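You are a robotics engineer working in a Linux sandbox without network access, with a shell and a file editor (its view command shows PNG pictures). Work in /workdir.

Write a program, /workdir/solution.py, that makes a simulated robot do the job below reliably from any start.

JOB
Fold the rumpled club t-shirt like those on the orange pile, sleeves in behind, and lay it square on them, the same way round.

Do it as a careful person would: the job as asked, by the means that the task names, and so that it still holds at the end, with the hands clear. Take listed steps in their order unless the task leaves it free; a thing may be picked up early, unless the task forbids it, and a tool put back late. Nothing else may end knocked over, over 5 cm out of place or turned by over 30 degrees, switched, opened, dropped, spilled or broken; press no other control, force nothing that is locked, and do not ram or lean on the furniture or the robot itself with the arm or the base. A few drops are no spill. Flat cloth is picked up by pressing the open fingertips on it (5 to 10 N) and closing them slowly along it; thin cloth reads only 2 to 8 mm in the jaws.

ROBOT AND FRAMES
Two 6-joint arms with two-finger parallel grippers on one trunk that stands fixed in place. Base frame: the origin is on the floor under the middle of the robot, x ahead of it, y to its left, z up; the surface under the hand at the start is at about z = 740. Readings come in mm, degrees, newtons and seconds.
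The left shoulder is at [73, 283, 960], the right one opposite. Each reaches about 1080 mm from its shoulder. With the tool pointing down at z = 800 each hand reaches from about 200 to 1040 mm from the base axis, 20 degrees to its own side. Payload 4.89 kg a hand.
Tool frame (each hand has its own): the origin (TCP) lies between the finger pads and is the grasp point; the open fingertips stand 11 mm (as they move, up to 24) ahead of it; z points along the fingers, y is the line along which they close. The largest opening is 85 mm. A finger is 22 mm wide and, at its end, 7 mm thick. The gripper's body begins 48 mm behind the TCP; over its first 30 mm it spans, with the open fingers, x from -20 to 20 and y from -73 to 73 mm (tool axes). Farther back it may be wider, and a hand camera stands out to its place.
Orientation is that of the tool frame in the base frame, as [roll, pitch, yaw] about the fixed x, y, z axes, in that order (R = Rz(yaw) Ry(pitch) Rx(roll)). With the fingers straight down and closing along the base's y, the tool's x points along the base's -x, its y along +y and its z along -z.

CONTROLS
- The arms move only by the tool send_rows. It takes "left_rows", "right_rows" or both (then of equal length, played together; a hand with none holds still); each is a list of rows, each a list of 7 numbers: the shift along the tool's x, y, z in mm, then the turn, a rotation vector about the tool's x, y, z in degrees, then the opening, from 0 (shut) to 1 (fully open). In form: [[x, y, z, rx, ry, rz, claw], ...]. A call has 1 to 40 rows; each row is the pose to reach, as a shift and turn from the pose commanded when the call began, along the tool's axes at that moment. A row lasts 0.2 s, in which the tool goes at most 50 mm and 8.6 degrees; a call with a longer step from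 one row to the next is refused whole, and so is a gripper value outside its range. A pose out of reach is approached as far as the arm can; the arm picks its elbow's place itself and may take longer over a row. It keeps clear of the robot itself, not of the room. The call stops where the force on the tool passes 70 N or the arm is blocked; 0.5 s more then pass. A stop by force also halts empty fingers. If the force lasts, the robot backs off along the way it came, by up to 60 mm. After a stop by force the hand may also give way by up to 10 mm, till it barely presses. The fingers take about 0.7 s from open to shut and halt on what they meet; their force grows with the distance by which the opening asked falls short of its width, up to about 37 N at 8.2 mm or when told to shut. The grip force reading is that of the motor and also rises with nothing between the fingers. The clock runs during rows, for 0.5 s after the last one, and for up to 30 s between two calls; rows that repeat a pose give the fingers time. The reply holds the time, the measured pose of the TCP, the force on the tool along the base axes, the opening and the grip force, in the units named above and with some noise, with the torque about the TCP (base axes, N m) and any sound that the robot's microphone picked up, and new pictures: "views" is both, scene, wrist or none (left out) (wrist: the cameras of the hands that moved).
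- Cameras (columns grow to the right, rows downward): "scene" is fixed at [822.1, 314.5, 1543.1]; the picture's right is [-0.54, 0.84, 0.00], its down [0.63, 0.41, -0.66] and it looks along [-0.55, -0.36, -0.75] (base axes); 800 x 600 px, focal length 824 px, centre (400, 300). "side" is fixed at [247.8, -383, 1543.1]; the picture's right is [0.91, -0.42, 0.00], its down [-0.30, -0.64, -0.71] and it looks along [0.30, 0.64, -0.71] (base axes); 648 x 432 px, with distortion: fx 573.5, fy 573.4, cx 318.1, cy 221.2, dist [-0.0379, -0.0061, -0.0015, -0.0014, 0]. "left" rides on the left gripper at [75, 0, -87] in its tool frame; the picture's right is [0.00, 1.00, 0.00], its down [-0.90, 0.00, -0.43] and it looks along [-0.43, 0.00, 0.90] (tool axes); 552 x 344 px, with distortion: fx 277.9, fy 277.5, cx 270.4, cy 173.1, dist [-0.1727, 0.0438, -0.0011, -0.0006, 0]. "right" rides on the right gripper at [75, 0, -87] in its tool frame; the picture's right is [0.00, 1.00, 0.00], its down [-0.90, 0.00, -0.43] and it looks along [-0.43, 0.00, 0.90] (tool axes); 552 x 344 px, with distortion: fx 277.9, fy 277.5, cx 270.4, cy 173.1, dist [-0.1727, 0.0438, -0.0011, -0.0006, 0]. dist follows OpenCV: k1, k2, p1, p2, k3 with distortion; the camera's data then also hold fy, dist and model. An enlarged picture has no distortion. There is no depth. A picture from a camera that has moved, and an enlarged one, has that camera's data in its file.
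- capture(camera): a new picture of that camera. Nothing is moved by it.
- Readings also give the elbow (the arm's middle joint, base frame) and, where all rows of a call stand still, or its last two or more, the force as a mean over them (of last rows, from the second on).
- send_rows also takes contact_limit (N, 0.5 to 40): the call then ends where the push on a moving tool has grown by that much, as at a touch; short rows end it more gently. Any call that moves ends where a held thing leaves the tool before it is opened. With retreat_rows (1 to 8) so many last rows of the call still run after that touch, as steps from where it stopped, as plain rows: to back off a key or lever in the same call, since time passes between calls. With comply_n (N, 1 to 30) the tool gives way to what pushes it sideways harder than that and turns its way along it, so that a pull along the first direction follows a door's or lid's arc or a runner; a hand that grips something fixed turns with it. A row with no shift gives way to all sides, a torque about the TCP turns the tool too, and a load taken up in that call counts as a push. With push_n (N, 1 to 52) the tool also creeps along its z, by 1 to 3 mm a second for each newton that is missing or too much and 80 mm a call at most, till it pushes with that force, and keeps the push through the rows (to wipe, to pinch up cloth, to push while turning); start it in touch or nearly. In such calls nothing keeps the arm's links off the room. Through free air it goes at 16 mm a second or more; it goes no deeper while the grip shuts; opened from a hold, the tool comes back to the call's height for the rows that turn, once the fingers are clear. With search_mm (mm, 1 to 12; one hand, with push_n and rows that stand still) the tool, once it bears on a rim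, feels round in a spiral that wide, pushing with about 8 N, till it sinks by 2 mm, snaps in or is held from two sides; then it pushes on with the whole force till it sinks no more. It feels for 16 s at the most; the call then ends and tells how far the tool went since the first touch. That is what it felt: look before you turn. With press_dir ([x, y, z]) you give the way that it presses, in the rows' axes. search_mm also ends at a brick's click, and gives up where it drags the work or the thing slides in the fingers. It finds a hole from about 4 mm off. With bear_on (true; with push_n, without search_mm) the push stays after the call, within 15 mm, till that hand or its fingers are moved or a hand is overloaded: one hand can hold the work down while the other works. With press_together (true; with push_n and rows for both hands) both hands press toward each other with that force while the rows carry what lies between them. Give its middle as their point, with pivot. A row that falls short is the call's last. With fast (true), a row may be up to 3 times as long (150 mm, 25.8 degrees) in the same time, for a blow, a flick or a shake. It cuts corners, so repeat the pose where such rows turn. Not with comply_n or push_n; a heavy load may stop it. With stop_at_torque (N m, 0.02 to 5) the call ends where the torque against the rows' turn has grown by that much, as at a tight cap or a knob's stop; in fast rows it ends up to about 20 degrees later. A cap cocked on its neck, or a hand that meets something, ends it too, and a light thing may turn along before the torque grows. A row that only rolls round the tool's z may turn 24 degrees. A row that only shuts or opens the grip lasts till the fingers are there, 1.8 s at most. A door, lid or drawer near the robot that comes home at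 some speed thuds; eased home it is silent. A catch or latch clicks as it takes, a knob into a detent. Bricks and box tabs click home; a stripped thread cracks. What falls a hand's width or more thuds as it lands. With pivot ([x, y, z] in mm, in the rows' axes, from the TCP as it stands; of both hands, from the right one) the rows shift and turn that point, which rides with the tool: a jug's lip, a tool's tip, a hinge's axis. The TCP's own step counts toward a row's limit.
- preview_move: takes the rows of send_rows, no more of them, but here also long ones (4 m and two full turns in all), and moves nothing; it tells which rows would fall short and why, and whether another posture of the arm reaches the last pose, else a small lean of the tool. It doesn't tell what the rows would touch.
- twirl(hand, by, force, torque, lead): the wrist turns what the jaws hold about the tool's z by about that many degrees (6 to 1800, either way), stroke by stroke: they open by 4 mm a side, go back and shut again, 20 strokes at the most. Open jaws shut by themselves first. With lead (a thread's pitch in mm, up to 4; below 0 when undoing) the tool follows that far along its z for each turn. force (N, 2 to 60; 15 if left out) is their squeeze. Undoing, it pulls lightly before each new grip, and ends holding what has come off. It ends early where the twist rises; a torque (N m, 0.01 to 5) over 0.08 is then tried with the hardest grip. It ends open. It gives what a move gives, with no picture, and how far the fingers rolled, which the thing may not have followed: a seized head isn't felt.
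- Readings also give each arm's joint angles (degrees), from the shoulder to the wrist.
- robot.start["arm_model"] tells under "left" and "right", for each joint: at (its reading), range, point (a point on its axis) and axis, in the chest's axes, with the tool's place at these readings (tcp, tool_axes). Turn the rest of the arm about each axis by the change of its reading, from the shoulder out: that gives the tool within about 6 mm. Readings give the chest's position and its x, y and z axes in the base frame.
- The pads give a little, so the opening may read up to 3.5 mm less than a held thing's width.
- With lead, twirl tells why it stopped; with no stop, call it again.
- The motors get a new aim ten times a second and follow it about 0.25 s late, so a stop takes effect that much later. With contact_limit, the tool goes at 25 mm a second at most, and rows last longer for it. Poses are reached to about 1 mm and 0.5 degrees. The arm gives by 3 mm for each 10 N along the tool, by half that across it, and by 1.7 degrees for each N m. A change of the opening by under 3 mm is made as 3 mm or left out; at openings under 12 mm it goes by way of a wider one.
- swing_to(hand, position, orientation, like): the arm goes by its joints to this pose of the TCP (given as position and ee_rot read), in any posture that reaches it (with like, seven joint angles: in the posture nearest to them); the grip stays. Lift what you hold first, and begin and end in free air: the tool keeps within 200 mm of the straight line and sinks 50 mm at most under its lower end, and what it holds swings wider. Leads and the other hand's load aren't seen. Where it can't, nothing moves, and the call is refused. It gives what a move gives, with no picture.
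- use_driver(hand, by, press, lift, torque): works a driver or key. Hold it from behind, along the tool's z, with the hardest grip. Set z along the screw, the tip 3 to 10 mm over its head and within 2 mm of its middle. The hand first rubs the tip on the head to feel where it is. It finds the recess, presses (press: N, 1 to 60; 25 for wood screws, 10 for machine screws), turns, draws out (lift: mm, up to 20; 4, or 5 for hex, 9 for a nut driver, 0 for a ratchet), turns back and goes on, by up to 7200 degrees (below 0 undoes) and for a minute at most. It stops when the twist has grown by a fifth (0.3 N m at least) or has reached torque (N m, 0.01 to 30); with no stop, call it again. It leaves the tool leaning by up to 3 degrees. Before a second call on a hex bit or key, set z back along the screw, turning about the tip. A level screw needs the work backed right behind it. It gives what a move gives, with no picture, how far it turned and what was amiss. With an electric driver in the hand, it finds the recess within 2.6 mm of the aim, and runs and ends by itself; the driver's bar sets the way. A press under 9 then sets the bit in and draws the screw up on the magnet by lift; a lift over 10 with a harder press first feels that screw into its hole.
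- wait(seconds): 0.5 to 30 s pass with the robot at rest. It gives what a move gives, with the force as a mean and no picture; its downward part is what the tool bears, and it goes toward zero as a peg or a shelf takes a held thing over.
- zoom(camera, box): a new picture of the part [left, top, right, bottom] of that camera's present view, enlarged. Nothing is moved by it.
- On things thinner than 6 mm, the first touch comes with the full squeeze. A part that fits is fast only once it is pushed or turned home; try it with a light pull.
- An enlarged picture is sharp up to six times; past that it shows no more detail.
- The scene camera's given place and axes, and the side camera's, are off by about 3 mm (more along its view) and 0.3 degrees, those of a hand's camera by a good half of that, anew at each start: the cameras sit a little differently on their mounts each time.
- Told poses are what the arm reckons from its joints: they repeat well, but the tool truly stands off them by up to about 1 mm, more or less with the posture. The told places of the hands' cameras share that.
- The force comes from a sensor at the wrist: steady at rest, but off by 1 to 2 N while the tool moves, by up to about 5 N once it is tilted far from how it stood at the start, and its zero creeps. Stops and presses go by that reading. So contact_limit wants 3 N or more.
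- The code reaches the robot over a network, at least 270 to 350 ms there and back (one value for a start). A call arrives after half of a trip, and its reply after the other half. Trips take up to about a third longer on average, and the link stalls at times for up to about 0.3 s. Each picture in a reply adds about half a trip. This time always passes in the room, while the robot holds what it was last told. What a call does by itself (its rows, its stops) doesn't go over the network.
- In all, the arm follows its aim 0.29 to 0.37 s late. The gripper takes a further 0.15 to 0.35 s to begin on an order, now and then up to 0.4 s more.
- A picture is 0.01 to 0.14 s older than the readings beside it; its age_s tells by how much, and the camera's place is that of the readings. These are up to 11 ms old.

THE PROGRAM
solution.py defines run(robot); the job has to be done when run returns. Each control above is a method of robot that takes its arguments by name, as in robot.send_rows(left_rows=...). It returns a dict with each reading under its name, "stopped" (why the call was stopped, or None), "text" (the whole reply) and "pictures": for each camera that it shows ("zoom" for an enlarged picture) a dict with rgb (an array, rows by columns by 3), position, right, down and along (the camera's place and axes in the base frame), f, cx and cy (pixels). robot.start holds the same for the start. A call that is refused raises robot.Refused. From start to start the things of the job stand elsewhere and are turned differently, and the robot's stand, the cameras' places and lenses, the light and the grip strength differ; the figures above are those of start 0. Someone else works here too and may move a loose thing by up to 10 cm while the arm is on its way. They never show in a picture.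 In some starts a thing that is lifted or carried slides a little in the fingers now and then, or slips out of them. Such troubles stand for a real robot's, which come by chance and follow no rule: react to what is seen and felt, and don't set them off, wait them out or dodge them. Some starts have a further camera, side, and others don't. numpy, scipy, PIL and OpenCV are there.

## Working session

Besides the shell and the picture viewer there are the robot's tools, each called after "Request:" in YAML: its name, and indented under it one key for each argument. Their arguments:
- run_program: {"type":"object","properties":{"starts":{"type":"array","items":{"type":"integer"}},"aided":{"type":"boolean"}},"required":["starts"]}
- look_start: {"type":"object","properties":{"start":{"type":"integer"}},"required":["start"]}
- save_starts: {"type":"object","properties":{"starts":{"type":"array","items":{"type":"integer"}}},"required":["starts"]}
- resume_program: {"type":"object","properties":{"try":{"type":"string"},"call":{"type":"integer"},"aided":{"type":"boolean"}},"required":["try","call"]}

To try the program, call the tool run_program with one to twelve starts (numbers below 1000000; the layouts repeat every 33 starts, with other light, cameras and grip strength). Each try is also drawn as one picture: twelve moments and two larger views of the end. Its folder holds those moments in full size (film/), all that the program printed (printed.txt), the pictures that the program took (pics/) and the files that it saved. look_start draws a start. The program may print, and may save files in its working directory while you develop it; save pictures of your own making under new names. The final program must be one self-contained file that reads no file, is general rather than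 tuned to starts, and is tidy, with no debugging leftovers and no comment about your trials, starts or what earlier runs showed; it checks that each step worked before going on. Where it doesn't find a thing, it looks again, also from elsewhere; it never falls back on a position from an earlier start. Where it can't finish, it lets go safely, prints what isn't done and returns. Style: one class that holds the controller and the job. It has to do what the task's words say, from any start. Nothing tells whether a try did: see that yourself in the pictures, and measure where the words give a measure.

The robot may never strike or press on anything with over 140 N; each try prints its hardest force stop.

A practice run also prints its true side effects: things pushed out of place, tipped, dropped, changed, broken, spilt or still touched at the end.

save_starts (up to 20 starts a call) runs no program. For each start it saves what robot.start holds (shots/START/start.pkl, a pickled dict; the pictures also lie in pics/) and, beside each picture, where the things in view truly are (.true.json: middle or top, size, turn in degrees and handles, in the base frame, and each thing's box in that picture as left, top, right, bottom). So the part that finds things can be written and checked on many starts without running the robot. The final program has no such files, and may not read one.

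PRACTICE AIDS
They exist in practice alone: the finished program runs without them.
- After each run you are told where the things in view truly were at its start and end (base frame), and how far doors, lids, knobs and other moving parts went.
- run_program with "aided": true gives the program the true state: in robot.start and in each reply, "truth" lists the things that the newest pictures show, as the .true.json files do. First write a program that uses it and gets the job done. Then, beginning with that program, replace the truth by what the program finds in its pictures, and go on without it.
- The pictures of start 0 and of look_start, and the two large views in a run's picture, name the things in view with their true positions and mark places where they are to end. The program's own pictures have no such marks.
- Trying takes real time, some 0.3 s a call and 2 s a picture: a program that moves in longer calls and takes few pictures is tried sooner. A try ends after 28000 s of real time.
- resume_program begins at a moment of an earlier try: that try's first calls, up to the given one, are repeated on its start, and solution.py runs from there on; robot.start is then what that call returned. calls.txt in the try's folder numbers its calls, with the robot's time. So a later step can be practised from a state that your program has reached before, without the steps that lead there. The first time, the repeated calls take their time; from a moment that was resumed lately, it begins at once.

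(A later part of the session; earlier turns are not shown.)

```bash
cd /workdir/dev; sed -n 1,420p main.py
```

```text
"""Folds the rumpled t-shirt like those on the pile and lays it square on them.

Points and directions on the table are complex numbers, x + iy, in mm. A pose
is the array [x, y, z of the shut fingertips, yaw, lean x, lean y, opening]; the
lean is the way, and the angle in degrees, by which the hand is off the vertical.
"""
from contextlib import suppress
from itertools import permutations
from types import SimpleNamespace

import cv2
import numpy as np
from scipy.ndimage import gaussian_filter1d, map_coordinates, maximum_filter1d
from scipy.spatial.transform import Rotation

HANDS = {"left": 1, "right": -1}
POINTING_DOWN = Rotation.from_euler("y", 180, degrees=True)
TABLE = 740.0
TRAVEL = 870.0           # height at which empty hands pass over everything
HANG = 1320.0            # height at which the shirt hangs clear of the table
OPEN = 85.0
TIP = 24.0               # TCP to the shut fingertips
WRIST = 266.0            # shut fingertips to the wrist
WRIST_ASIDE, WRIST_AHEAD = 134.0, 100.0
WRIST_TURN = 165.0
ARM_RANGE = (105.0, 798.0)
MOST_LEAN = 35.0
HEM, LENGTH, SPAN = 335.0, 487.0, 540.0   # the shirt when it lies flat
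HEM_TAPER, SHOULDER_TAPER = 1.0, 23.0     # the folds lie this far inside the pile's edges, as they ease out later
TIME_LIMIT = 1500.0


def turn(degrees):
    return np.exp(1j * np.radians(degrees))


def heading(direction):
    return np.degrees(np.angle(direction))


def unit(direction):
    return direction / abs(direction)


def make_pose(point, z, yaw, lean=0j, opening=0.0):
    return np.array([point.real, point.imag, z, yaw, lean.real, lean.imag, opening])


def point_of(pose):
    return pose[..., 0] + 1j * pose[..., 1]


def lean_of(pose):
    return pose[..., 4] + 1j * pose[..., 5]


class ShirtFolder:
    """The two arms' controller, the seeing, and the job.

    A step that goes wrong raises RuntimeError; the job then puts the cloth down,
    looks at it afresh and goes on from whatever state it is in.
    """

    def __init__(self, robot):
        self.robot = robot
        self.reading = robot.start
        chest = np.array(robot.start["chest position"], float)
        self.shoulder = {h: chest + robot.start["arm_model"][h]["point"][0] for h in HANDS}
        self.opening = {h: min(OPEN, robot.start[h + "_width"]) for h in HANDS}
        self.empty_width = dict.fromkeys(HANDS, 0.0)
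        self.rng = np.random.default_rng(0)
        self.lead, self.aid = HANDS     # the hand on the shirt's side, the hand on the pile's side
        self.pile = None
        self.pile_top = TABLE + 40
        self.pile_bare = False          # whether the last look showed the pile whole, with nothing on it
        self.near_edge = None
        self.far_wall = self.side_wall = np.inf
        self.whereabouts = None         # middle of the shirt, as last seen or laid
        self.frame = None               # hem's middle and way to the collar, once it lay flat
        self.last_held = []             # where the hands last set the cloth down
        self.tries = dict.fromkeys(("toss", "hem", "flap", "bite", "stack"), 0)
        self.troubles = 0               # steps in a row that went wrong

    # ------------------------------------------------------------------ arms

    @staticmethod
    def tool(poses):
        """TCP positions and rotations of an array of poses."""
        zero = np.zeros(len(poses))
        rotation = (Rotation.from_rotvec(np.c_[-poses[:, 5], poses[:, 4], zero], degrees=True)
                    * Rotation.from_rotvec(np.c_[zero, zero, poses[:, 3]], degrees=True) * POINTING_DOWN)
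        return poses[:, :3] - rotation.apply([0, 0, TIP]), rotation

    def from_base(self, hand, point):
        return point - complex(*self.shoulder[hand][:2])

    def arm_heading(self, hand, point):
        return heading(self.wrist(hand, point, 0, 0j)[0])

    def wrist_yaw(self, hand, point, yaw):
        """The yaw, give or take whole turns, that the wrist can take at this point."""
        ahead = self.arm_heading(hand, point)
        return ahead + heading(turn(yaw - ahead))

    def pose(self, hand):
        """The hand's pose as it is read."""
        rotation = Rotation.from_euler("xyz", self.reading[hand + "_ee_rot"], degrees=True)
        up = rotation.apply([0, 0, -1])
        tip = np.array(self.reading[hand + "_position"]) - TIP * up
        lean = turn(heading(complex(*up[:2]))) * np.degrees(np.arccos(min(up[2], 1.0)))
        upright = Rotation.from_rotvec([lean.imag, -lean.real, 0], degrees=True) * rotation
        yaw = (upright * POINTING_DOWN.inv()).as_rotvec(degrees=True)[2]
        point = point_of(tip)
        return make_pose(point, tip[2], self.wrist_yaw(hand, point, yaw), lean, self.opening[hand])

    def wrist(self, hand, point, z, lean):
        """The heading of the arm's plane, and the forearm's end in that plane as out + i up."""
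        angle = np.radians(abs(lean))
        up = np.sin(angle) * turn(heading(lean))
        flange = self.from_base(hand, point) + WRIST * up
        out = np.sqrt(np.maximum(abs(flange) ** 2 - WRIST_ASIDE ** 2, 0))
        plane = flange / (out - 1j * HANDS[hand] * WRIST_ASIDE)
        tilt = np.arctan2((up * plane.conj()).real, np.cos(angle))
        height = z - self.shoulder[hand][2] + WRIST * np.cos(angle)
        return plane, out + 1j * height - WRIST_AHEAD * np.exp(-1j * tilt)

    def leaned(self, hand, poses, way=None, slack=0.0):
        """The poses, each with the least added lean that brings it in reach; else None."""
        poses = np.array(poses, float, ndmin=2)
        point = point_of(poses)[:, None]
        extra = np.array(sorted(np.arange(-90, 90.5, 0.5), key=abs))
        lean = lean_of(poses)[:, None] + extra * (unit(self.from_base(hand, point)) if way is None else way)
        lean *= MOST_LEAN / np.maximum(abs(lean), MOST_LEAN)
        wrist = self.wrist(hand, point, poses[:, 2:3], lean)[1]
        side = HANDS[self.lead]
        foremost = point.real + np.maximum(50, 70 + WRIST * np.radians(lean.real))
        outermost = side * point.imag + np.maximum(110, 70 + WRIST * np.radians(side * lean.imag))
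        miss = np.max([ARM_RANGE[0] - wrist.real, 170 - abs(wrist), abs(wrist) - ARM_RANGE[1],
                       foremost - self.far_wall, outermost - self.side_wall], axis=0).clip(0)
        if miss.min(axis=1).max() > slack:
            return None
        lean = lean[np.arange(len(poses)), miss.argmin(axis=1)]
        ahead = self.arm_heading(hand, point[:, 0])
        poses[:, 3:6] = np.c_[poses[:, 3].clip(ahead - WRIST_TURN, ahead + WRIST_TURN), lean.real, lean.imag]
        return poses

    def reaches(self, paths, lean=MOST_LEAN):
        """Whether each hand gets to all poses of its path with no more than this lean."""
        reached = [self.leaned(hand, path) for hand, path in paths.items()]
        return all(poses is not None and abs(lean_of(poses)).max() < lean + 0.1 for poses in reached)

    def rows_along(self, paths, step=46.0, swing=7.8):
        """One pose a row for each hand, along straight legs through the paths' poses; None if out of reach."""
        last = {hand: self.pose(hand) for hand in paths}
        rows = {hand: [last[hand]] for hand in paths}
        for goals in zip(*paths.values()):
            legs, cost = {}, np.full(40, 1e-6)
            for hand, goal in zip(paths, goals):
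                leg = self.leaned(hand, np.linspace(last[hand], goal, 41)[1:], slack=10)
                if leg is None:
                    return None
                last[hand], legs[hand] = goal, np.vstack([rows[hand][-1], leg])
                position, rotation = self.tool(legs[hand])
                cost = np.max([cost, np.linalg.norm(np.diff(position, axis=0), axis=1) / step,
                               np.degrees((rotation[:-1].inv() * rotation[1:]).magnitude()) / swing], axis=0)
            spent = np.r_[0, np.cumsum(cost)]
            marks = np.linspace(0, spent[-1], int(np.ceil(spent[-1])) + 1)[1:]
            for hand, leg in legs.items():
                rows[hand].extend(np.transpose([np.interp(marks, spent, column) for column in leg.T]))
        return {hand: np.array(poses[1:]) for hand, poses in rows.items()}

    def as_call(self, rows):
        """Poses as the robot takes them: shifts and turns along the tools' present axes."""
        call = {}
        for hand, poses in rows.items():
            position, rotation = self.tool(poses)
            origin, axes = self.tool(self.pose(hand)[None])
            back = axes[0].inv()
            call[hand + "_rows"] = np.c_[back.apply(position - origin), (back * rotation).as_rotvec(degrees=True),
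                                         np.clip(poses[:, 6] / OPEN, 0, 1)].tolist()
        return call

    def preview(self, rows):
        """What the robot says it would make of the rows."""
        count = len(next(iter(rows.values())))
        picks = np.linspace(count - 1, 0, min(count, 40))[::-1].round().astype(int)
        return self.robot.preview_move(**self.as_call({hand: poses[picks] for hand, poses in rows.items()}))["text"]

    def can_follow(self, paths):
        """Whether the hands can go through their paths from where they are, clear of each other."""
        rows = self.reaches(paths) and self.rows_along(paths)
        return bool(rows) and "fall short" not in self.preview(rows)

    def play(self, rows, **options):
        """Sends poses as rows and checks that the hands got there, or to the touch that was asked for."""
        for first in range(0, len(next(iter(rows.values()))), 40):
            part = {hand: np.array(poses[first:first + 40]) for hand, poses in rows.items()}
            try:
                self.reading = self.robot.send_rows(**self.as_call(part), **options)
            except (RuntimeError, self.robot.Refused):
                self.reading = self.robot.wait(seconds=0.5)     # a call that breaks off may still have moved the arms
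            self.opening.update({hand: poses[-1, 6] for hand, poses in part.items()})
            stopped = self.reading.get("stopped")
            if stopped and "as much as was asked" in stopped:
                return
            if stopped:
                raise RuntimeError(stopped)
            for hand, poses in part.items():
                if np.linalg.norm(self.pose(hand)[:3] - poses[-1, :3]) > (40 if "push_n" in options else 16):
                    raise RuntimeError(f"the {hand} hand fell short")

    def move(self, paths, step=46.0, **options):
        """Moves the hands together, each through its list of poses, leaning apart if the arms would meet."""
        for splay in (0, 10, 20, 32):
            splayed = {hand: np.add(path, make_pose(0j, 0, 0, 1j * HANDS[hand] * splay)) for hand, path in paths.items()}
            rows = self.rows_along(splayed, step, 22.0 if options.get("fast") else 7.8)
            if rows is None:
                raise RuntimeError("a hand cannot reach its goal")
            if "other arm" not in self.preview(rows):
                self.play(rows, **options)
                return
        raise RuntimeError("the arms would meet")

    def shifted(self, hand, shift=0j, rise=0.0, opening=None):
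        pose = self.pose(hand)
        pose[:3] += shift.real, shift.imag, rise
        if opening is not None:
            pose[6] = opening
        return pose

    # ----------------------------------------------------------------- grips

    def thickness(self, hand):
        return self.reading[hand + "_width"] - self.empty_width[hand]

    def holds(self, hand):
        return self.opening[hand] == 0 and 0.3 < self.thickness(hand) < 20

    def check_hold(self, hands):
        for hand in hands:
            if not self.holds(hand):
                raise RuntimeError(f"the {hand} hand holds no cloth")

    @staticmethod
    def grip(spot, sweep, width=40.0, lean=None, surface=TABLE):
        """A pinch: one finger stands at the spot, the other sweeps the cloth up to it.

        A surface above the table is the highest that the cloth may lie; the fingers feel for it from there.
        """
        return SimpleNamespace(spot=spot, sweep=sweep, width=width, surface=surface,
                               lean=-3 * sweep if lean is None else lean)

    def hand_fits(self, pose):
        """Whether fingers, knuckles and camera keep clear of the pile and the wall."""
        position, rotation = self.tool(pose[None])
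        finger = pose[6] / 2
        parts = position + rotation[0].apply([[x * wide + ahead, y * across, z] for x in (-1, 1) for y in (-1, 1)
                                              for wide, ahead, across, z in ((11, 0, finger + 8, 18), (14, 0, finger + 24, -20),
                                                                             (20, 0, 73, -48), (20, 80, 25, -65))])
        low = (point_of(parts[parts[:, 2] < self.pile_top + 12]) - self.pile.middle) / self.pile.axis
        on_pile = (abs(low.real) < self.pile.length / 2 + 20) & (abs(low.imag) < self.pile.width / 2 + 20)
        return parts[:, 0].max() < self.far_wall - 10 and (pose[2] > self.pile_top - 5 or not on_pile.any())

    def stance(self, hand, grip, camera_way=None):
        """The pose with the open fingertips pressed on the grip's place; None if there is none."""
        if camera_way is None:
            camera_way = -1 + 0.6j * HANDS[hand]
        ahead = self.arm_heading(hand, grip.spot)
        yaws = [self.wrist_yaw(hand, grip.spot, heading(grip.sweep) + quarter) for quarter in (90, -90)]
        yaw = min((y for y in yaws if abs(y - ahead) < WRIST_TURN - 10), key=lambda y: (turn(y) / camera_way).real)
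        pose = make_pose(grip.spot - grip.sweep * grip.width / 2, grip.surface, yaw, grip.lean, grip.width)
        poses = self.leaned(hand, [pose, pose + make_pose(grip.sweep * grip.width / 2, 25, 0)], 1j * grip.sweep)
        if poses is None:
            return None
        pose[4:6] = max(poses[:, 4:6], key=np.linalg.norm)
        rotation = self.tool(pose[None])[1][0]
        finger = 57.15 * np.sqrt(1 - (grip.width / 114.3 - 0.092) ** 2) - 32.4 - TIP
        tips = rotation.apply([[x, y * (grip.width / 2 + 7), finger] for x in (-11, 11) for y in (-1, 1)])
        pose[2] -= tips[:, 2].min() + 1
        return pose if self.hand_fits(pose) else None

    def stances(self, grips):
        """A stance for each hand, with the cameras turned apart; None if a hand has none."""
        middle = np.mean([grip.spot for grip in grips.values()])
        apart = len(grips) == 2 and abs(grips["left"].spot - middle) < 160
        stances = {hand: self.stance(hand, grip, grip.spot - middle if apart else None)
                   for hand, grip in grips.items()}
        return None if any(stance is None for stance in stances.values()) else stances

    def descents(self, stances, heights=(TRAVEL - TABLE, 0)):
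        """Paths down to the stances, by way of these heights above them; an idle hand keeps aside."""
        return {hand: [self.drawn_in(hand, stances[hand] + make_pose(0j, height, 0)) if hand in stances
                       else self.parked(hand) for height in heights] for hand in HANDS}

    def can_pinch(self, grips):
        stances = self.stances(grips)
        return stances is not None and self.can_follow(self.descents(stances))

    def pinch(self, grips):
        """Pinches the cloth up with one hand or both."""
        stances = self.stances(grips)
        if stances is None:
            raise RuntimeError("the cloth is out of reach")
        rise = max(grip.surface for grip in grips.values()) - TABLE
        self.move(self.descents(stances, [TRAVEL - TABLE]))
        self.move(self.descents(stances, [55]))
        self.play(self.rows_along({hand: path for hand, path in self.descents(stances, [28, 10, -rise]).items()
                                   if hand in grips}), contact_limit=8 if rise else 14)
        if any(self.pose(hand)[2] > stances[hand][2] + 20 for hand in grips):
            raise RuntimeError("a finger came down on something")
        closing = {}
        for hand, grip in grips.items():
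            widths = np.r_[np.linspace(grip.width, 12, int(grip.width / 6))[1:], 0, 0, 0]
            ways = np.minimum(np.arange(len(widths)) * 6.0, grip.width) / 2
            closing[hand] = [self.shifted(hand, grip.sweep * way, 0, width) for way, width in zip(ways, widths)]
        self.play(closing, push_n=6)
        loose = [hand for hand in grips if self.reading[hand + "_gripper_force"] < 12]
        if loose:
            self.play({hand: [self.shifted(hand, opening=3.2), self.shifted(hand, opening=0)] for hand in loose})
        self.check_hold(grips)

    def let_go(self, ways, opening=32.0):
        """Opens the hands and lifts each off, brushing the freed edge along its way."""
        self.last_held = [point_of(self.pose(hand)) for hand in ways]
        self.play({hand: [self.shifted(hand, 0j, 3, opening)] * 4 for hand in ways})
        paths = {}
        for hand, way in ways.items():
            off = self.drawn_in(hand, self.shifted(hand, 35 * way, 40))
            paths[hand] = [off, self.drawn_in(hand, make_pose(point_of(off), max(TRAVEL, off[2]), off[3], 0j, opening))]
        self.move(paths)

    def drawn_in(self, hand, pose):
        """The pose, shifted toward the hand's parking place as far as reach demands."""
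        for point in np.linspace(point_of(pose), point_of(self.parked(hand)), 100):
            pose = make_pose(point, pose[2], pose[3], lean_of(pose), pose[6])
            if self.reaches({hand: [pose]}):
                break
        return pose

    def parked(self, hand):
        return make_pose(complex(*self.shoulder[hand][:2]) + 380, 1050, 0, 0j, OPEN)

    # ---------------------------------------------------------------- seeing

    def viewpoint(self, hand, target, height):
        """A pose from which the hand's camera looks down on the target, or toward it."""
        for point in np.linspace(target, point_of(self.parked(hand)), 30):
            lean = 14 - np.degrees(np.arctan((target - point).real / (height + 100 - TABLE)))
            pose = make_pose(point + 30, height, 0, complex(lean), OPEN)
            reached = self.leaned(hand, pose)
            if reached is not None and abs(lean_of(reached[0]) - lean) < 1:
                break
        return pose

    def chart(self, hand, middle, z, region=None, half=520):
        """A map of the plane z at 1 mm a pixel, drawn from the hand's camera.

        With a region (points round it), that part is drawn from enlarged pictures.
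        """
        lens = self.robot.start["pictures"][hand]
        rows, columns = lens["rgb"].shape[:2]
        corner = middle - half * (1 + 1j)
        view = SimpleNamespace(corner=corner, image=np.zeros((2 * half, 2 * half, 3), np.uint8),
                               seen=np.zeros((2 * half, 2 * half), bool))

        def draw(box):
            picture = self.robot.zoom(camera=hand, box=[int(v) for v in box])["pictures"]["zoom"]
            axes = np.array([picture["right"], picture["down"], picture["along"]], float)
            view.eye = np.array(picture["position"], float)
            plane = np.c_[[0, 1, 0], [1, 0, 0], np.array([corner.real, corner.imag, z]) - view.eye]
            to_picture = np.array([[picture["f"], 0, picture["cx"]], [0, picture["f"], picture["cy"]], [0, 0, 1]])
            down, across = np.indices(picture["rgb"].shape[:2])
            down, across = (down - picture["cy"]) / picture["f"], (across - picture["cx"]) / picture["f"]
            past_fingers = ((down < 0.1) | (abs(across) < 0.32)) & (down < 0.5)
            layers = cv2.warpPerspective(np.dstack([picture["rgb"], 255 * past_fingers]).astype(np.uint8),
                                         to_picture @ axes @ plane, view.seen.shape,
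                                         flags=cv2.INTER_LINEAR | cv2.WARP_INVERSE_MAP)
            fresh = layers[..., 3] == 255
            view.image[fresh], view.seen[fresh] = layers[..., :3][fresh], True
            return axes

        axes = draw([0, 0, columns, rows])
        if region is not None:
            rays = (np.c_[region.real, region.imag, np.full(len(region), z)] - view.eye) @ axes.T
            rays = rays[:, :2] / rays[:, 2:]
            pixels = lens["f"] * rays * (1 + lens["dist"][0] * np.minimum((rays ** 2).sum(1), 1))[:, None]
            pixels += lens["cx"], lens["cy"]
            low, high = pixels.min(axis=0) - 12, pixels.max(axis=0) + 12
            size = np.array([columns, rows]) / 2.6
            counts = np.ceil((high - low) / (0.94 * size)).astype(int)
            for index in np.ndindex(*counts):
                start = low + (high - low) * (np.array(index) + 0.5) / counts - size / 2
                start = np.clip(start, 0, [columns, rows] - size)
                draw([*start, *(start + size)])
        red, green, blue = cv2.split(cv2.GaussianBlur(view.image.astype(np.float32), (0, 0), 1))
        view.orange = (blue < 0.45 * red) & (green < 0.72 * red) & (red > 30)
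        return view

    @staticmethod
    def sample(view, layer, points):
        points = points - view.corner
        return map_coordinates(layer.astype(np.float32), [points.real, points.imag], order=1)

    def garments(self, view):
        """The orange patches of a map, largest first, each with its outline and its print."""
        solid = cv2.morphologyEx(view.orange.astype(np.uint8), cv2.MORPH_OPEN, np.ones((5, 5), np.uint8))
        contours = cv2.findContours(solid, cv2.RETR_EXTERNAL, cv2.CHAIN_APPROX_NONE)[0]
        unseen = cv2.dilate((~view.seen).astype(np.uint8), np.ones((9, 9), np.uint8), borderValue=1)
        found = []
        for contour in sorted(contours, key=cv2.contourArea, reverse=True):
            if cv2.contourArea(contour) < 4000:
                break
            mask = cv2.drawContours(np.zeros_like(solid), [contour], -1, 1, cv2.FILLED) > 0
            red, green, _ = np.median(view.image[mask], axis=0)
            if green > 0.6 * red:
                continue
            white = point_of(np.argwhere(mask & ~view.orange & (view.image[..., 1] > 1.5 * green))) + view.corner
            line = gaussian_filter1d(contour[:, 0, ::-1].astype(float), 2, axis=0, mode="wrap")
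            line = point_of(np.vstack([line, line[:1]])) + view.corner
            run = np.r_[0, np.cumsum(abs(np.diff(line)))]
```

```bash
cd /workdir/dev; sed -n 420,760p main.py
```

```text
            run = np.r_[0, np.cumsum(abs(np.diff(line)))]
            line = np.interp(np.arange(0, run[-1], 2), run, line)
            if (line.conj() * np.roll(line, -1)).imag.sum() < 0:
                line = line[::-1]
            found.append(SimpleNamespace(
                view=view, mask=mask, area=mask.sum(), outline=line, whole=not unseen[mask].any(),
                middle=complex(line.real.min() + line.real.max(), line.imag.min() + line.imag.max()) / 2,
                inward=1j * unit(np.roll(line, -6) - np.roll(line, 6) + 1e-9),
                white=white, logo=white.mean() if len(white) > 600 else None))
        return found

    @staticmethod
    def edge(points, stations):
        """How far the outline goes along its second axis, at stations along its first."""
        near = abs(points.real - np.reshape(stations, (-1, 1))) < 2.5
        return np.where(near, points.imag, -1e3).max(axis=1)

    def fit_box(self, outline, axis):
        """Middle, axis, length and width of a folded garment that lies about along the axis."""
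        middle = outline.mean()
        for _ in range(3):
            local = (outline - middle) / axis
            stations = np.linspace(0.7 * local.real.min(), 0.7 * local.real.max(), 25)
            left, right = self.edge(local, stations), -self.edge(local.conj(), stations)
            slope, offset = np.polyfit(stations, (left + right) / 2, 1)
            width = np.median(left - right)
            across = np.linspace(-0.35, 0.35, 25) * width
            front = np.percentile(self.edge(1j * local, across), 75)
            back = -np.percentile(self.edge(-1j * local, across), 75)
            middle, axis = middle + axis * complex((front + back) / 2, offset), axis * unit(1 + 1j * slope)
        local = (outline - middle) / axis
        return SimpleNamespace(middle=middle, axis=axis, length=front - back, width=width,
                               sticks_out=max(abs(local.real).max() - (front - back) / 2,
                                              abs(local.imag).max() - width / 2))

    def as_packet(self, garment):
        """The garment's box, its axis toward the collar, if it is folded with the print up."""
        if garment.logo is None or not garment.whole or not 38000 < garment.area < 72000:
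            return None
        angle = cv2.minAreaRect(np.c_[garment.outline.real, garment.outline.imag].astype(np.float32))[2]
        axes = turn(angle + np.arange(0, 360, 90))
        box = self.fit_box(garment.outline, axes[((garment.outline.mean() - garment.logo) / axes).real.argmax()])
        box.logo, box.print_area = garment.logo, len(garment.white)
        return box if garment.area > 0.88 * box.length * box.width and box.sticks_out < 30 else None

    @staticmethod
    def rim(box, margin=0.0):
        """Points round a box."""
        corners = np.array([1 + 1j, -1 + 1j, -1 - 1j, 1 - 1j, 1 + 1j])
        points = np.interp(np.linspace(0, 4, 41), np.arange(5), corners)
        return box.middle + box.axis * (points.real * (box.length / 2 + margin)
                                        + 1j * points.imag * (box.width / 2 + margin))

    def see_pile(self, middle, z):
        """The orange patch with a print that lies about at the pile's place, or None."""
        view = self.chart(self.aid, middle, z, middle + 175 * turn(np.arange(0, 360, 45)), 330)
        patches = [g for g in self.garments(view) if g.logo is not None and abs(g.outline - middle).min() < 170]
        return min(patches, key=lambda g: abs(g.logo - middle), default=None)

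    def follow_pile(self):
        """Finds the pile anew: by its outline if it lies free, else by its print."""
        patch = self.see_pile(self.pile.middle, self.pile_top)
        box = patch and self.as_packet(patch)
        self.pile_bare = bool(box) and max(abs(box.length - self.pile.length), abs(box.width - self.pile.width)) < 8
        if self.pile_bare:
            self.pile = box
        elif patch:
            logo = self.pile.logo
            for reach in (160, 110, 80):
                white = patch.white[abs(patch.white - logo) < reach]
                logo = white.mean() if len(white) else logo
            if abs(len(white) / self.pile.print_area - 1) < 0.15 and abs(logo - self.pile.logo) > 25:
                self.pile.middle += logo - self.pile.logo
                self.pile.logo = logo

    def see_shirt(self, region=None):
        """The shirt on the table from where the leading hand stands, or None."""
        view = self.chart(self.lead, self.whereabouts, TABLE + 6, region)
        foot, eye = self.rim(self.pile, 10), point_of(view.eye)
        top = eye + (foot - eye) * (view.eye[2] - TABLE) / (view.eye[2] - self.pile_top)
        pile = np.r_[foot, top] - view.corner
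        hidden = cv2.fillConvexPoly(np.zeros(view.seen.shape, np.uint8),
                                    cv2.convexHull(np.c_[pile.imag, pile.real].astype(np.int32)), 1)
        view.orange &= hidden == 0
        shirts = [g for g in self.garments(view) if g.middle.real > self.near_edge - 30]
        return shirts[0] if shirts and shirts[0].area > 9000 else None

    def look(self):
        """Raises both cameras, finds the pile anew and returns the shirt, or None."""
        elsewhere = [self.place() + LENGTH / 2 + shift for shift in (0, 250j, -150j, 200)]
        shirt = None
        for attempt in range(6):
            side = HANDS[self.lead]
            over_shirt = self.viewpoint(self.lead, self.whereabouts, 1265)
            apart = max(0.0, 330 - side * (over_shirt[1] - self.pile.middle.imag))
            self.move({self.lead: [over_shirt],
                       self.aid: [self.viewpoint(self.aid, self.pile.middle - 1j * side * apart, 1130)]})
            if attempt == 0:
                self.follow_pile()
            shirt = self.see_shirt()
            if shirt is None and not elsewhere:
                return None
            if shirt is None:
                self.whereabouts = elsewhere.pop(0)
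                continue
            centred = abs(shirt.middle - self.whereabouts) < (90 if shirt.whole else 20)
            self.whereabouts = shirt.middle
            if centred:
                break
        return shirt and self.see_shirt(shirt.outline)

    def table_edge(self, view, start, way, band):
        """How far the table's top goes from the start, along the way."""
        stations = np.arange(0, 760, 3.0)
        points = start + way * (stations[:, None] + 1j * band)
        covered = cv2.dilate((view.orange | ~view.seen).astype(np.uint8), np.ones((41, 41), np.uint8))
        bare = self.sample(view, covered == 0, points) > 0.99
        colour = np.log(np.dstack([self.sample(view, cv2.blur(view.image[..., c], (3, 3)), points)
                                   for c in range(3)]) + 5)
        reached = 0.0
        for i in range(2, len(stations) - 2):
            usable = bare[i - 2] & bare[i + 2]
            if usable.sum() >= 8:
                reached = stations[i]
                if abs(np.median((colour[i + 2] - colour[i - 2])[usable], axis=0)).max() > 0.2:
                    return reached + 6
        return reached

    def survey(self):
        """Finds the pile, its height, the shirt and the table's edges."""
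        self.play({hand: [self.shifted(hand, opening=0)] for hand in HANDS})
        self.empty_width = {hand: self.reading[hand + "_width"] for hand in HANDS}
        for spot in (470 + 260j, 640 + 200j, 470 + 420j, 700 + 380j):
            spots = {"left": spot, "right": spot.conjugate()}
            self.move({hand: [self.viewpoint(hand, spots[hand], 1275)] for hand in HANDS})
            seen = [g for hand in HANDS for g in self.garments(self.chart(hand, spots[hand] + 100, self.pile_top))]
            printed = [g for g in seen if g.logo is not None]
            if not printed:
                continue
            pile = max(printed, key=lambda g: (self.as_packet(g) is not None, g.area))
            others = [g for g in seen if abs(g.middle - pile.middle) > 170 and g.middle.real > 200]
            if others:
                self.whereabouts = max(others, key=lambda g: g.area).middle
                self.lead, self.aid = sorted(HANDS, key=lambda h: HANDS[h] * (pile.middle - self.whereabouts).imag)
                if self.measure_pile(pile.middle):
                    break
        else:
            raise RuntimeError("the pile and the shirt were not both found")
        side = HANDS[self.lead]
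        self.move({self.lead: [self.viewpoint(self.lead, 470 + 1j * (self.whereabouts.imag + side * 150), 1275)],
                   self.aid: [self.parked(self.aid)]})
        view = self.chart(self.lead, self.whereabouts, TABLE, half=800)
        band = np.arange(-200, 200, 8.0)
        self.near_edge = self.whereabouts.real - self.table_edge(view, self.whereabouts, -1, band)
        start = complex(self.near_edge + 230, self.whereabouts.imag)
        self.side_wall = side * start.imag + self.table_edge(view, start, 1j * side, band)
        start = complex(self.near_edge + 420, start.imag)
        self.move({self.lead: [self.viewpoint(self.lead, start, 1240)]})
        self.far_wall = start.real + self.table_edge(self.chart(self.lead, start, TABLE, half=800), start, 1, band)

    def print_height(self, middle, z):
        """The height of a print near the plane z, by its shift between two views; ends right above it."""
        sights = []
        for shift in (-140, 0):
            self.move({self.aid: [self.viewpoint(self.aid, middle + shift, 1130)], self.lead: [self.parked(self.lead)]})
            patch = self.see_pile(middle, z)
            if patch is None:
                return None
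            sights.append((patch.logo, (patch.logo - point_of(patch.view.eye)) / (patch.view.eye[2] - z)))
        (first, first_slope), (second, second_slope) = sights
        return z + ((first - second) / (first_slope - second_slope)).real

    def measure_pile(self, middle):
        top = self.print_height(middle, self.pile_top)
        if top is None or not TABLE + 15 < top < TABLE + 120:
            return False
        patch = self.see_pile(middle, top)
        self.pile, self.pile_top = patch and self.as_packet(patch), top
        return self.pile is not None

    # ----------------------------------------------------- reading the cloth

    @staticmethod
    def corners(shirt, span=10):
        """Indices of the outline's convex corners, and how sharply it turns at each point."""
        line = shirt.outline
        bend = heading((np.roll(line, -span) - line) / (line - np.roll(line, span) + 1e-9))
        return np.flatnonzero((bend > 35) & (bend == maximum_filter1d(bend, 2 * span + 1, mode="wrap"))), bend

    def straight_edges(self, shirt):
        """Runs of the outline, from corner to corner, that could be the hem."""
        corners, count = self.corners(shirt)[0], len(shirt.outline)
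        for first in corners:
            for last in corners:
                run = (first + np.arange((last - first) % count + 1)) % count
                points = shirt.outline[run]
                chord = points[-1] - points[0]
                if HEM - 60 < abs(chord) < HEM + 35 and 2 * len(run) < 1.2 * abs(chord):
                    if abs(((points - points[0]) / unit(chord)).imag).max() < 50:
                        yield run

    def body(self, shirt, run):
        """The shirt's frame if the run is its hem and the body lies spread behind it."""
        first, last = shirt.outline[run[[0, -1]]]
        origin, axis = (first + last) / 2, 1j * unit(last - first)
        stations = np.arange(25, 235, 10.0)
        for _ in range(2):
            local = (shirt.outline - origin) / axis
            left, right = self.edge(local, stations), -self.edge(local.conj(), stations)
            if (left - right).min() < HEM - 45 or (left - right).max() > HEM + 45:
                return None
            slope, offset = np.polyfit(stations, (left + right) / 2, 1)
            hem = -self.edge(-1j * local, np.arange(-140, 141, 20.0))
            origin, axis = origin + axis * complex(np.median(hem), offset), axis * unit(1 + 1j * slope)
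        local = (shirt.outline - origin) / axis
        top = self.edge(1j * local, np.arange(-120, 121, 5.0))
        upper = local.imag[local.real > 0.55 * LENGTH]
        if len(upper) == 0 or local.real.min() < -40:
            return None
        neck = top[10:24].max(), top[25:39].max()
        shoulders = top[3], top[-4]
        flaw = max((HEM - (left - right).min()) / 14, np.ptp(hem) / 22, (LENGTH - min(neck)) / 17,
                   (LENGTH - 30 - min(shoulders)) / 22, (SPAN / 2 - min(upper.max(), -upper.min())) / 80)
        return SimpleNamespace(origin=origin, axis=axis, run=run, length=np.mean(neck), flaw=flaw,
                               collar_out=min(np.subtract(neck, shoulders)) > 8)

    def stitched_edge(self, shirt):
        """The run of the outline with the hem's stitches along it and smooth cloth behind."""
        view = shirt.view
        shade = np.log(view.image[..., :2].sum(axis=2) + 5.0)
        points = shirt.outline[:, None] + shirt.inward[:, None] * np.arange(90)
        band = gaussian_filter1d(gaussian_filter1d(self.sample(view, shade, points), 5, axis=0, mode="wrap"), 0.8)
        groove = (np.minimum(band[:, 4:18], band[:, 14:28]) - band[:, 9:23]).max(axis=1)
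        stitched = np.clip((groove - 0.015) / 0.03, 0, 1)
        smooth = np.clip(1.6 - abs(band[:, 36:] - band[:, 30:-6]).max(axis=1) / 0.16, 0, 1)

        def merit(run):
            return stitched[run[8:-8]].mean() * (0.3 + 0.7 * smooth[run[12:-12]].mean())

        run = max(self.straight_edges(shirt), key=merit, default=None)
        return run if run is not None and merit(run) > 0.5 else None

    # ------------------------------------------------------------- spreading

    def place(self, half=0.0, margin=40.0, back=0.0):
        """Where the collar goes so that the spread shirt, hem far, and the hands keep off the pile."""
        side, x = HANDS[self.lead], max(self.near_edge + 35, 300) - back
        rim = self.rim(self.pile, margin)
        room = np.maximum(np.interp(rim.real - x, [100, 200, 225], [SPAN / 2, 230, 180]), half + 20)
        y = max(60, (side * rim.imag + room).max())
        return complex(x, side * min(y, self.side_wall - SPAN / 2))

    @staticmethod
    def abreast(stops, half, yaws):
        """Paths for two hands side by side, through stops of (middle, z, way ahead, lean ahead)."""
        return {hand: [make_pose(middle + 1j * HANDS[hand] * way * half, z, yaw + heading(way), lean * way)
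                       for middle, z, way, lean in stops] for hand, yaw in yaws.items()}

    def held_pair(self):
        """Middle, way ahead and half distance of the two hands, and their yaws against that way."""
        left, right = self.pose("left"), self.pose("right")
        across = point_of(left) - point_of(right)
        way = unit(across) / 1j
        return (point_of(left + right) / 2, way, abs(across) / 2,
                {"left": left[3] - heading(way), "right": right[3] - heading(way)})

    @staticmethod
    def lay_stops(start, length):
        """The hands' way from hanging the cloth over the start to setting its held edge down."""
        return [(start - 85, TABLE + length + 50, 1, 10), (start + 10, TABLE + length - 35, 1, 10),
                (start + length - 35, TABLE + 30, 1, 10), (start + length, TABLE + 12, 1, 10)]

    def lay_start(self, length, half, yaws):
        """The start of the roomiest lay that both hands reach; None if there is none."""
        for margin, back in [(40, 0), (30, 0)] + [(22, back) for back in range(0, 200, 10)]:
            start = self.place(half, margin, back)
            if self.can_follow(self.abreast([(start, HANG, 1, 0)] + self.lay_stops(start, length), half, yaws)):
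                return start
        return None

    def hang_and_lay(self, length, widest, yaws=None, shake=False):
        """Lifts what both hands hold, pulls it taut, and lays it out away from the robot."""
        middle, way, half, held_yaws = self.held_pair()
        lift = self.abreast([(middle, TABLE + 110, way, 0)], half, held_yaws)
        yaws = yaws or held_yaws
        start = self.lay_start(length, half, yaws)
        if start is None:
            raise RuntimeError("there is no place in reach to lay the shirt out")
        hanging = [(start, HANG - 40, 1, 0)]
        up = self.abreast(hanging, half, yaws)
        self.move({hand: [self.drawn_in(hand, *lift[hand])] + up[hand] for hand in HANDS})
        self.check_hold(HANDS)
        self.move(self.abreast(hanging, max(half, widest / 2), yaws), contact_limit=3.5)
        half = self.held_pair()[2] - 3
        start = self.lay_start(length, half, yaws) or start
        if shake:
            self.move(self.abreast([(start, HANG - drop, 1, 0) for drop in (145, 0) * 3], half, yaws), 148, fast=True)
        self.move(self.abreast(self.lay_stops(start, length), half, yaws))
        self.check_hold(HANDS)
        self.whereabouts = start + length / 2
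        self.let_go(dict.fromkeys(HANDS, 1))

    def tips(self, shirt):
        """Grips across the outline's outlying tips; each has the tip's place and its merit."""
        line, rim = shirt.outline, self.rim(self.pile)
        corners, bend = self.corners(shirt, 16)
        chance = 0.15 if self.tries["toss"] else 0.0
        for index in corners:
            out = unit(line[index] - (line[index - 16] + line[(index + 16) % len(line)]) / 2)
            tip = line[index] - 20 * out
            if abs(tip - rim).min() > 45 and tip.real > self.near_edge + 35:
                grip = self.grip(tip + 26j * out, 1j * out, 52, 8 * out)
                grip.tip, grip.held_before = tip, any(abs(tip - held) < 110 for held in self.last_held)
                grip.merit = min(bend[index], 110) + 0.5 * abs(line[index] - line.mean())
                grip.merit *= self.rng.uniform(1 - chance, 1 + chance)
                yield grip

    def toss_choices(self, tips):
        """Grips for a toss, best first: two fresh tips about a hem apart, at the worst a single tip."""
        choices = [(tip.merit - 100 * tip.held_before - 2000, {hand: tip})
                   for tip in tips for hand in (self.lead, self.aid)]
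        for left, right in permutations(tips, 2):
            across = left.tip - right.tip
            if abs(across) > 172 and unit(across).imag > -0.4:
                merit = left.merit + right.merit - 0.5 * abs(abs(across) - HEM) - 200 * (unit(across).imag < 0.25)
                merit -= (0, 50, 1000)[left.held_before + right.held_before]
                choices.append((merit, {"left": left, "right": right}))
        return [grips for _, grips in sorted(choices, key=lambda choice: -choice[0])]

    def toss(self, tips):
        """Opens the shirt by two of these tips, or draws it out by one."""
        grips = next(filter(self.can_pinch, self.toss_choices(list(tips))), None)
        self.tries["toss"] += 1
        self.tries["hem"], self.frame = 0, None
        if grips is None:
            raise RuntimeError("no tip of the shirt is in reach")
        self.pinch(grips)
        if len(grips) == 2:
            self.hang_and_lay(410, 580, {"left": -90, "right": 90}, shake=True)
        else:
            self.draw_out(*grips)
```

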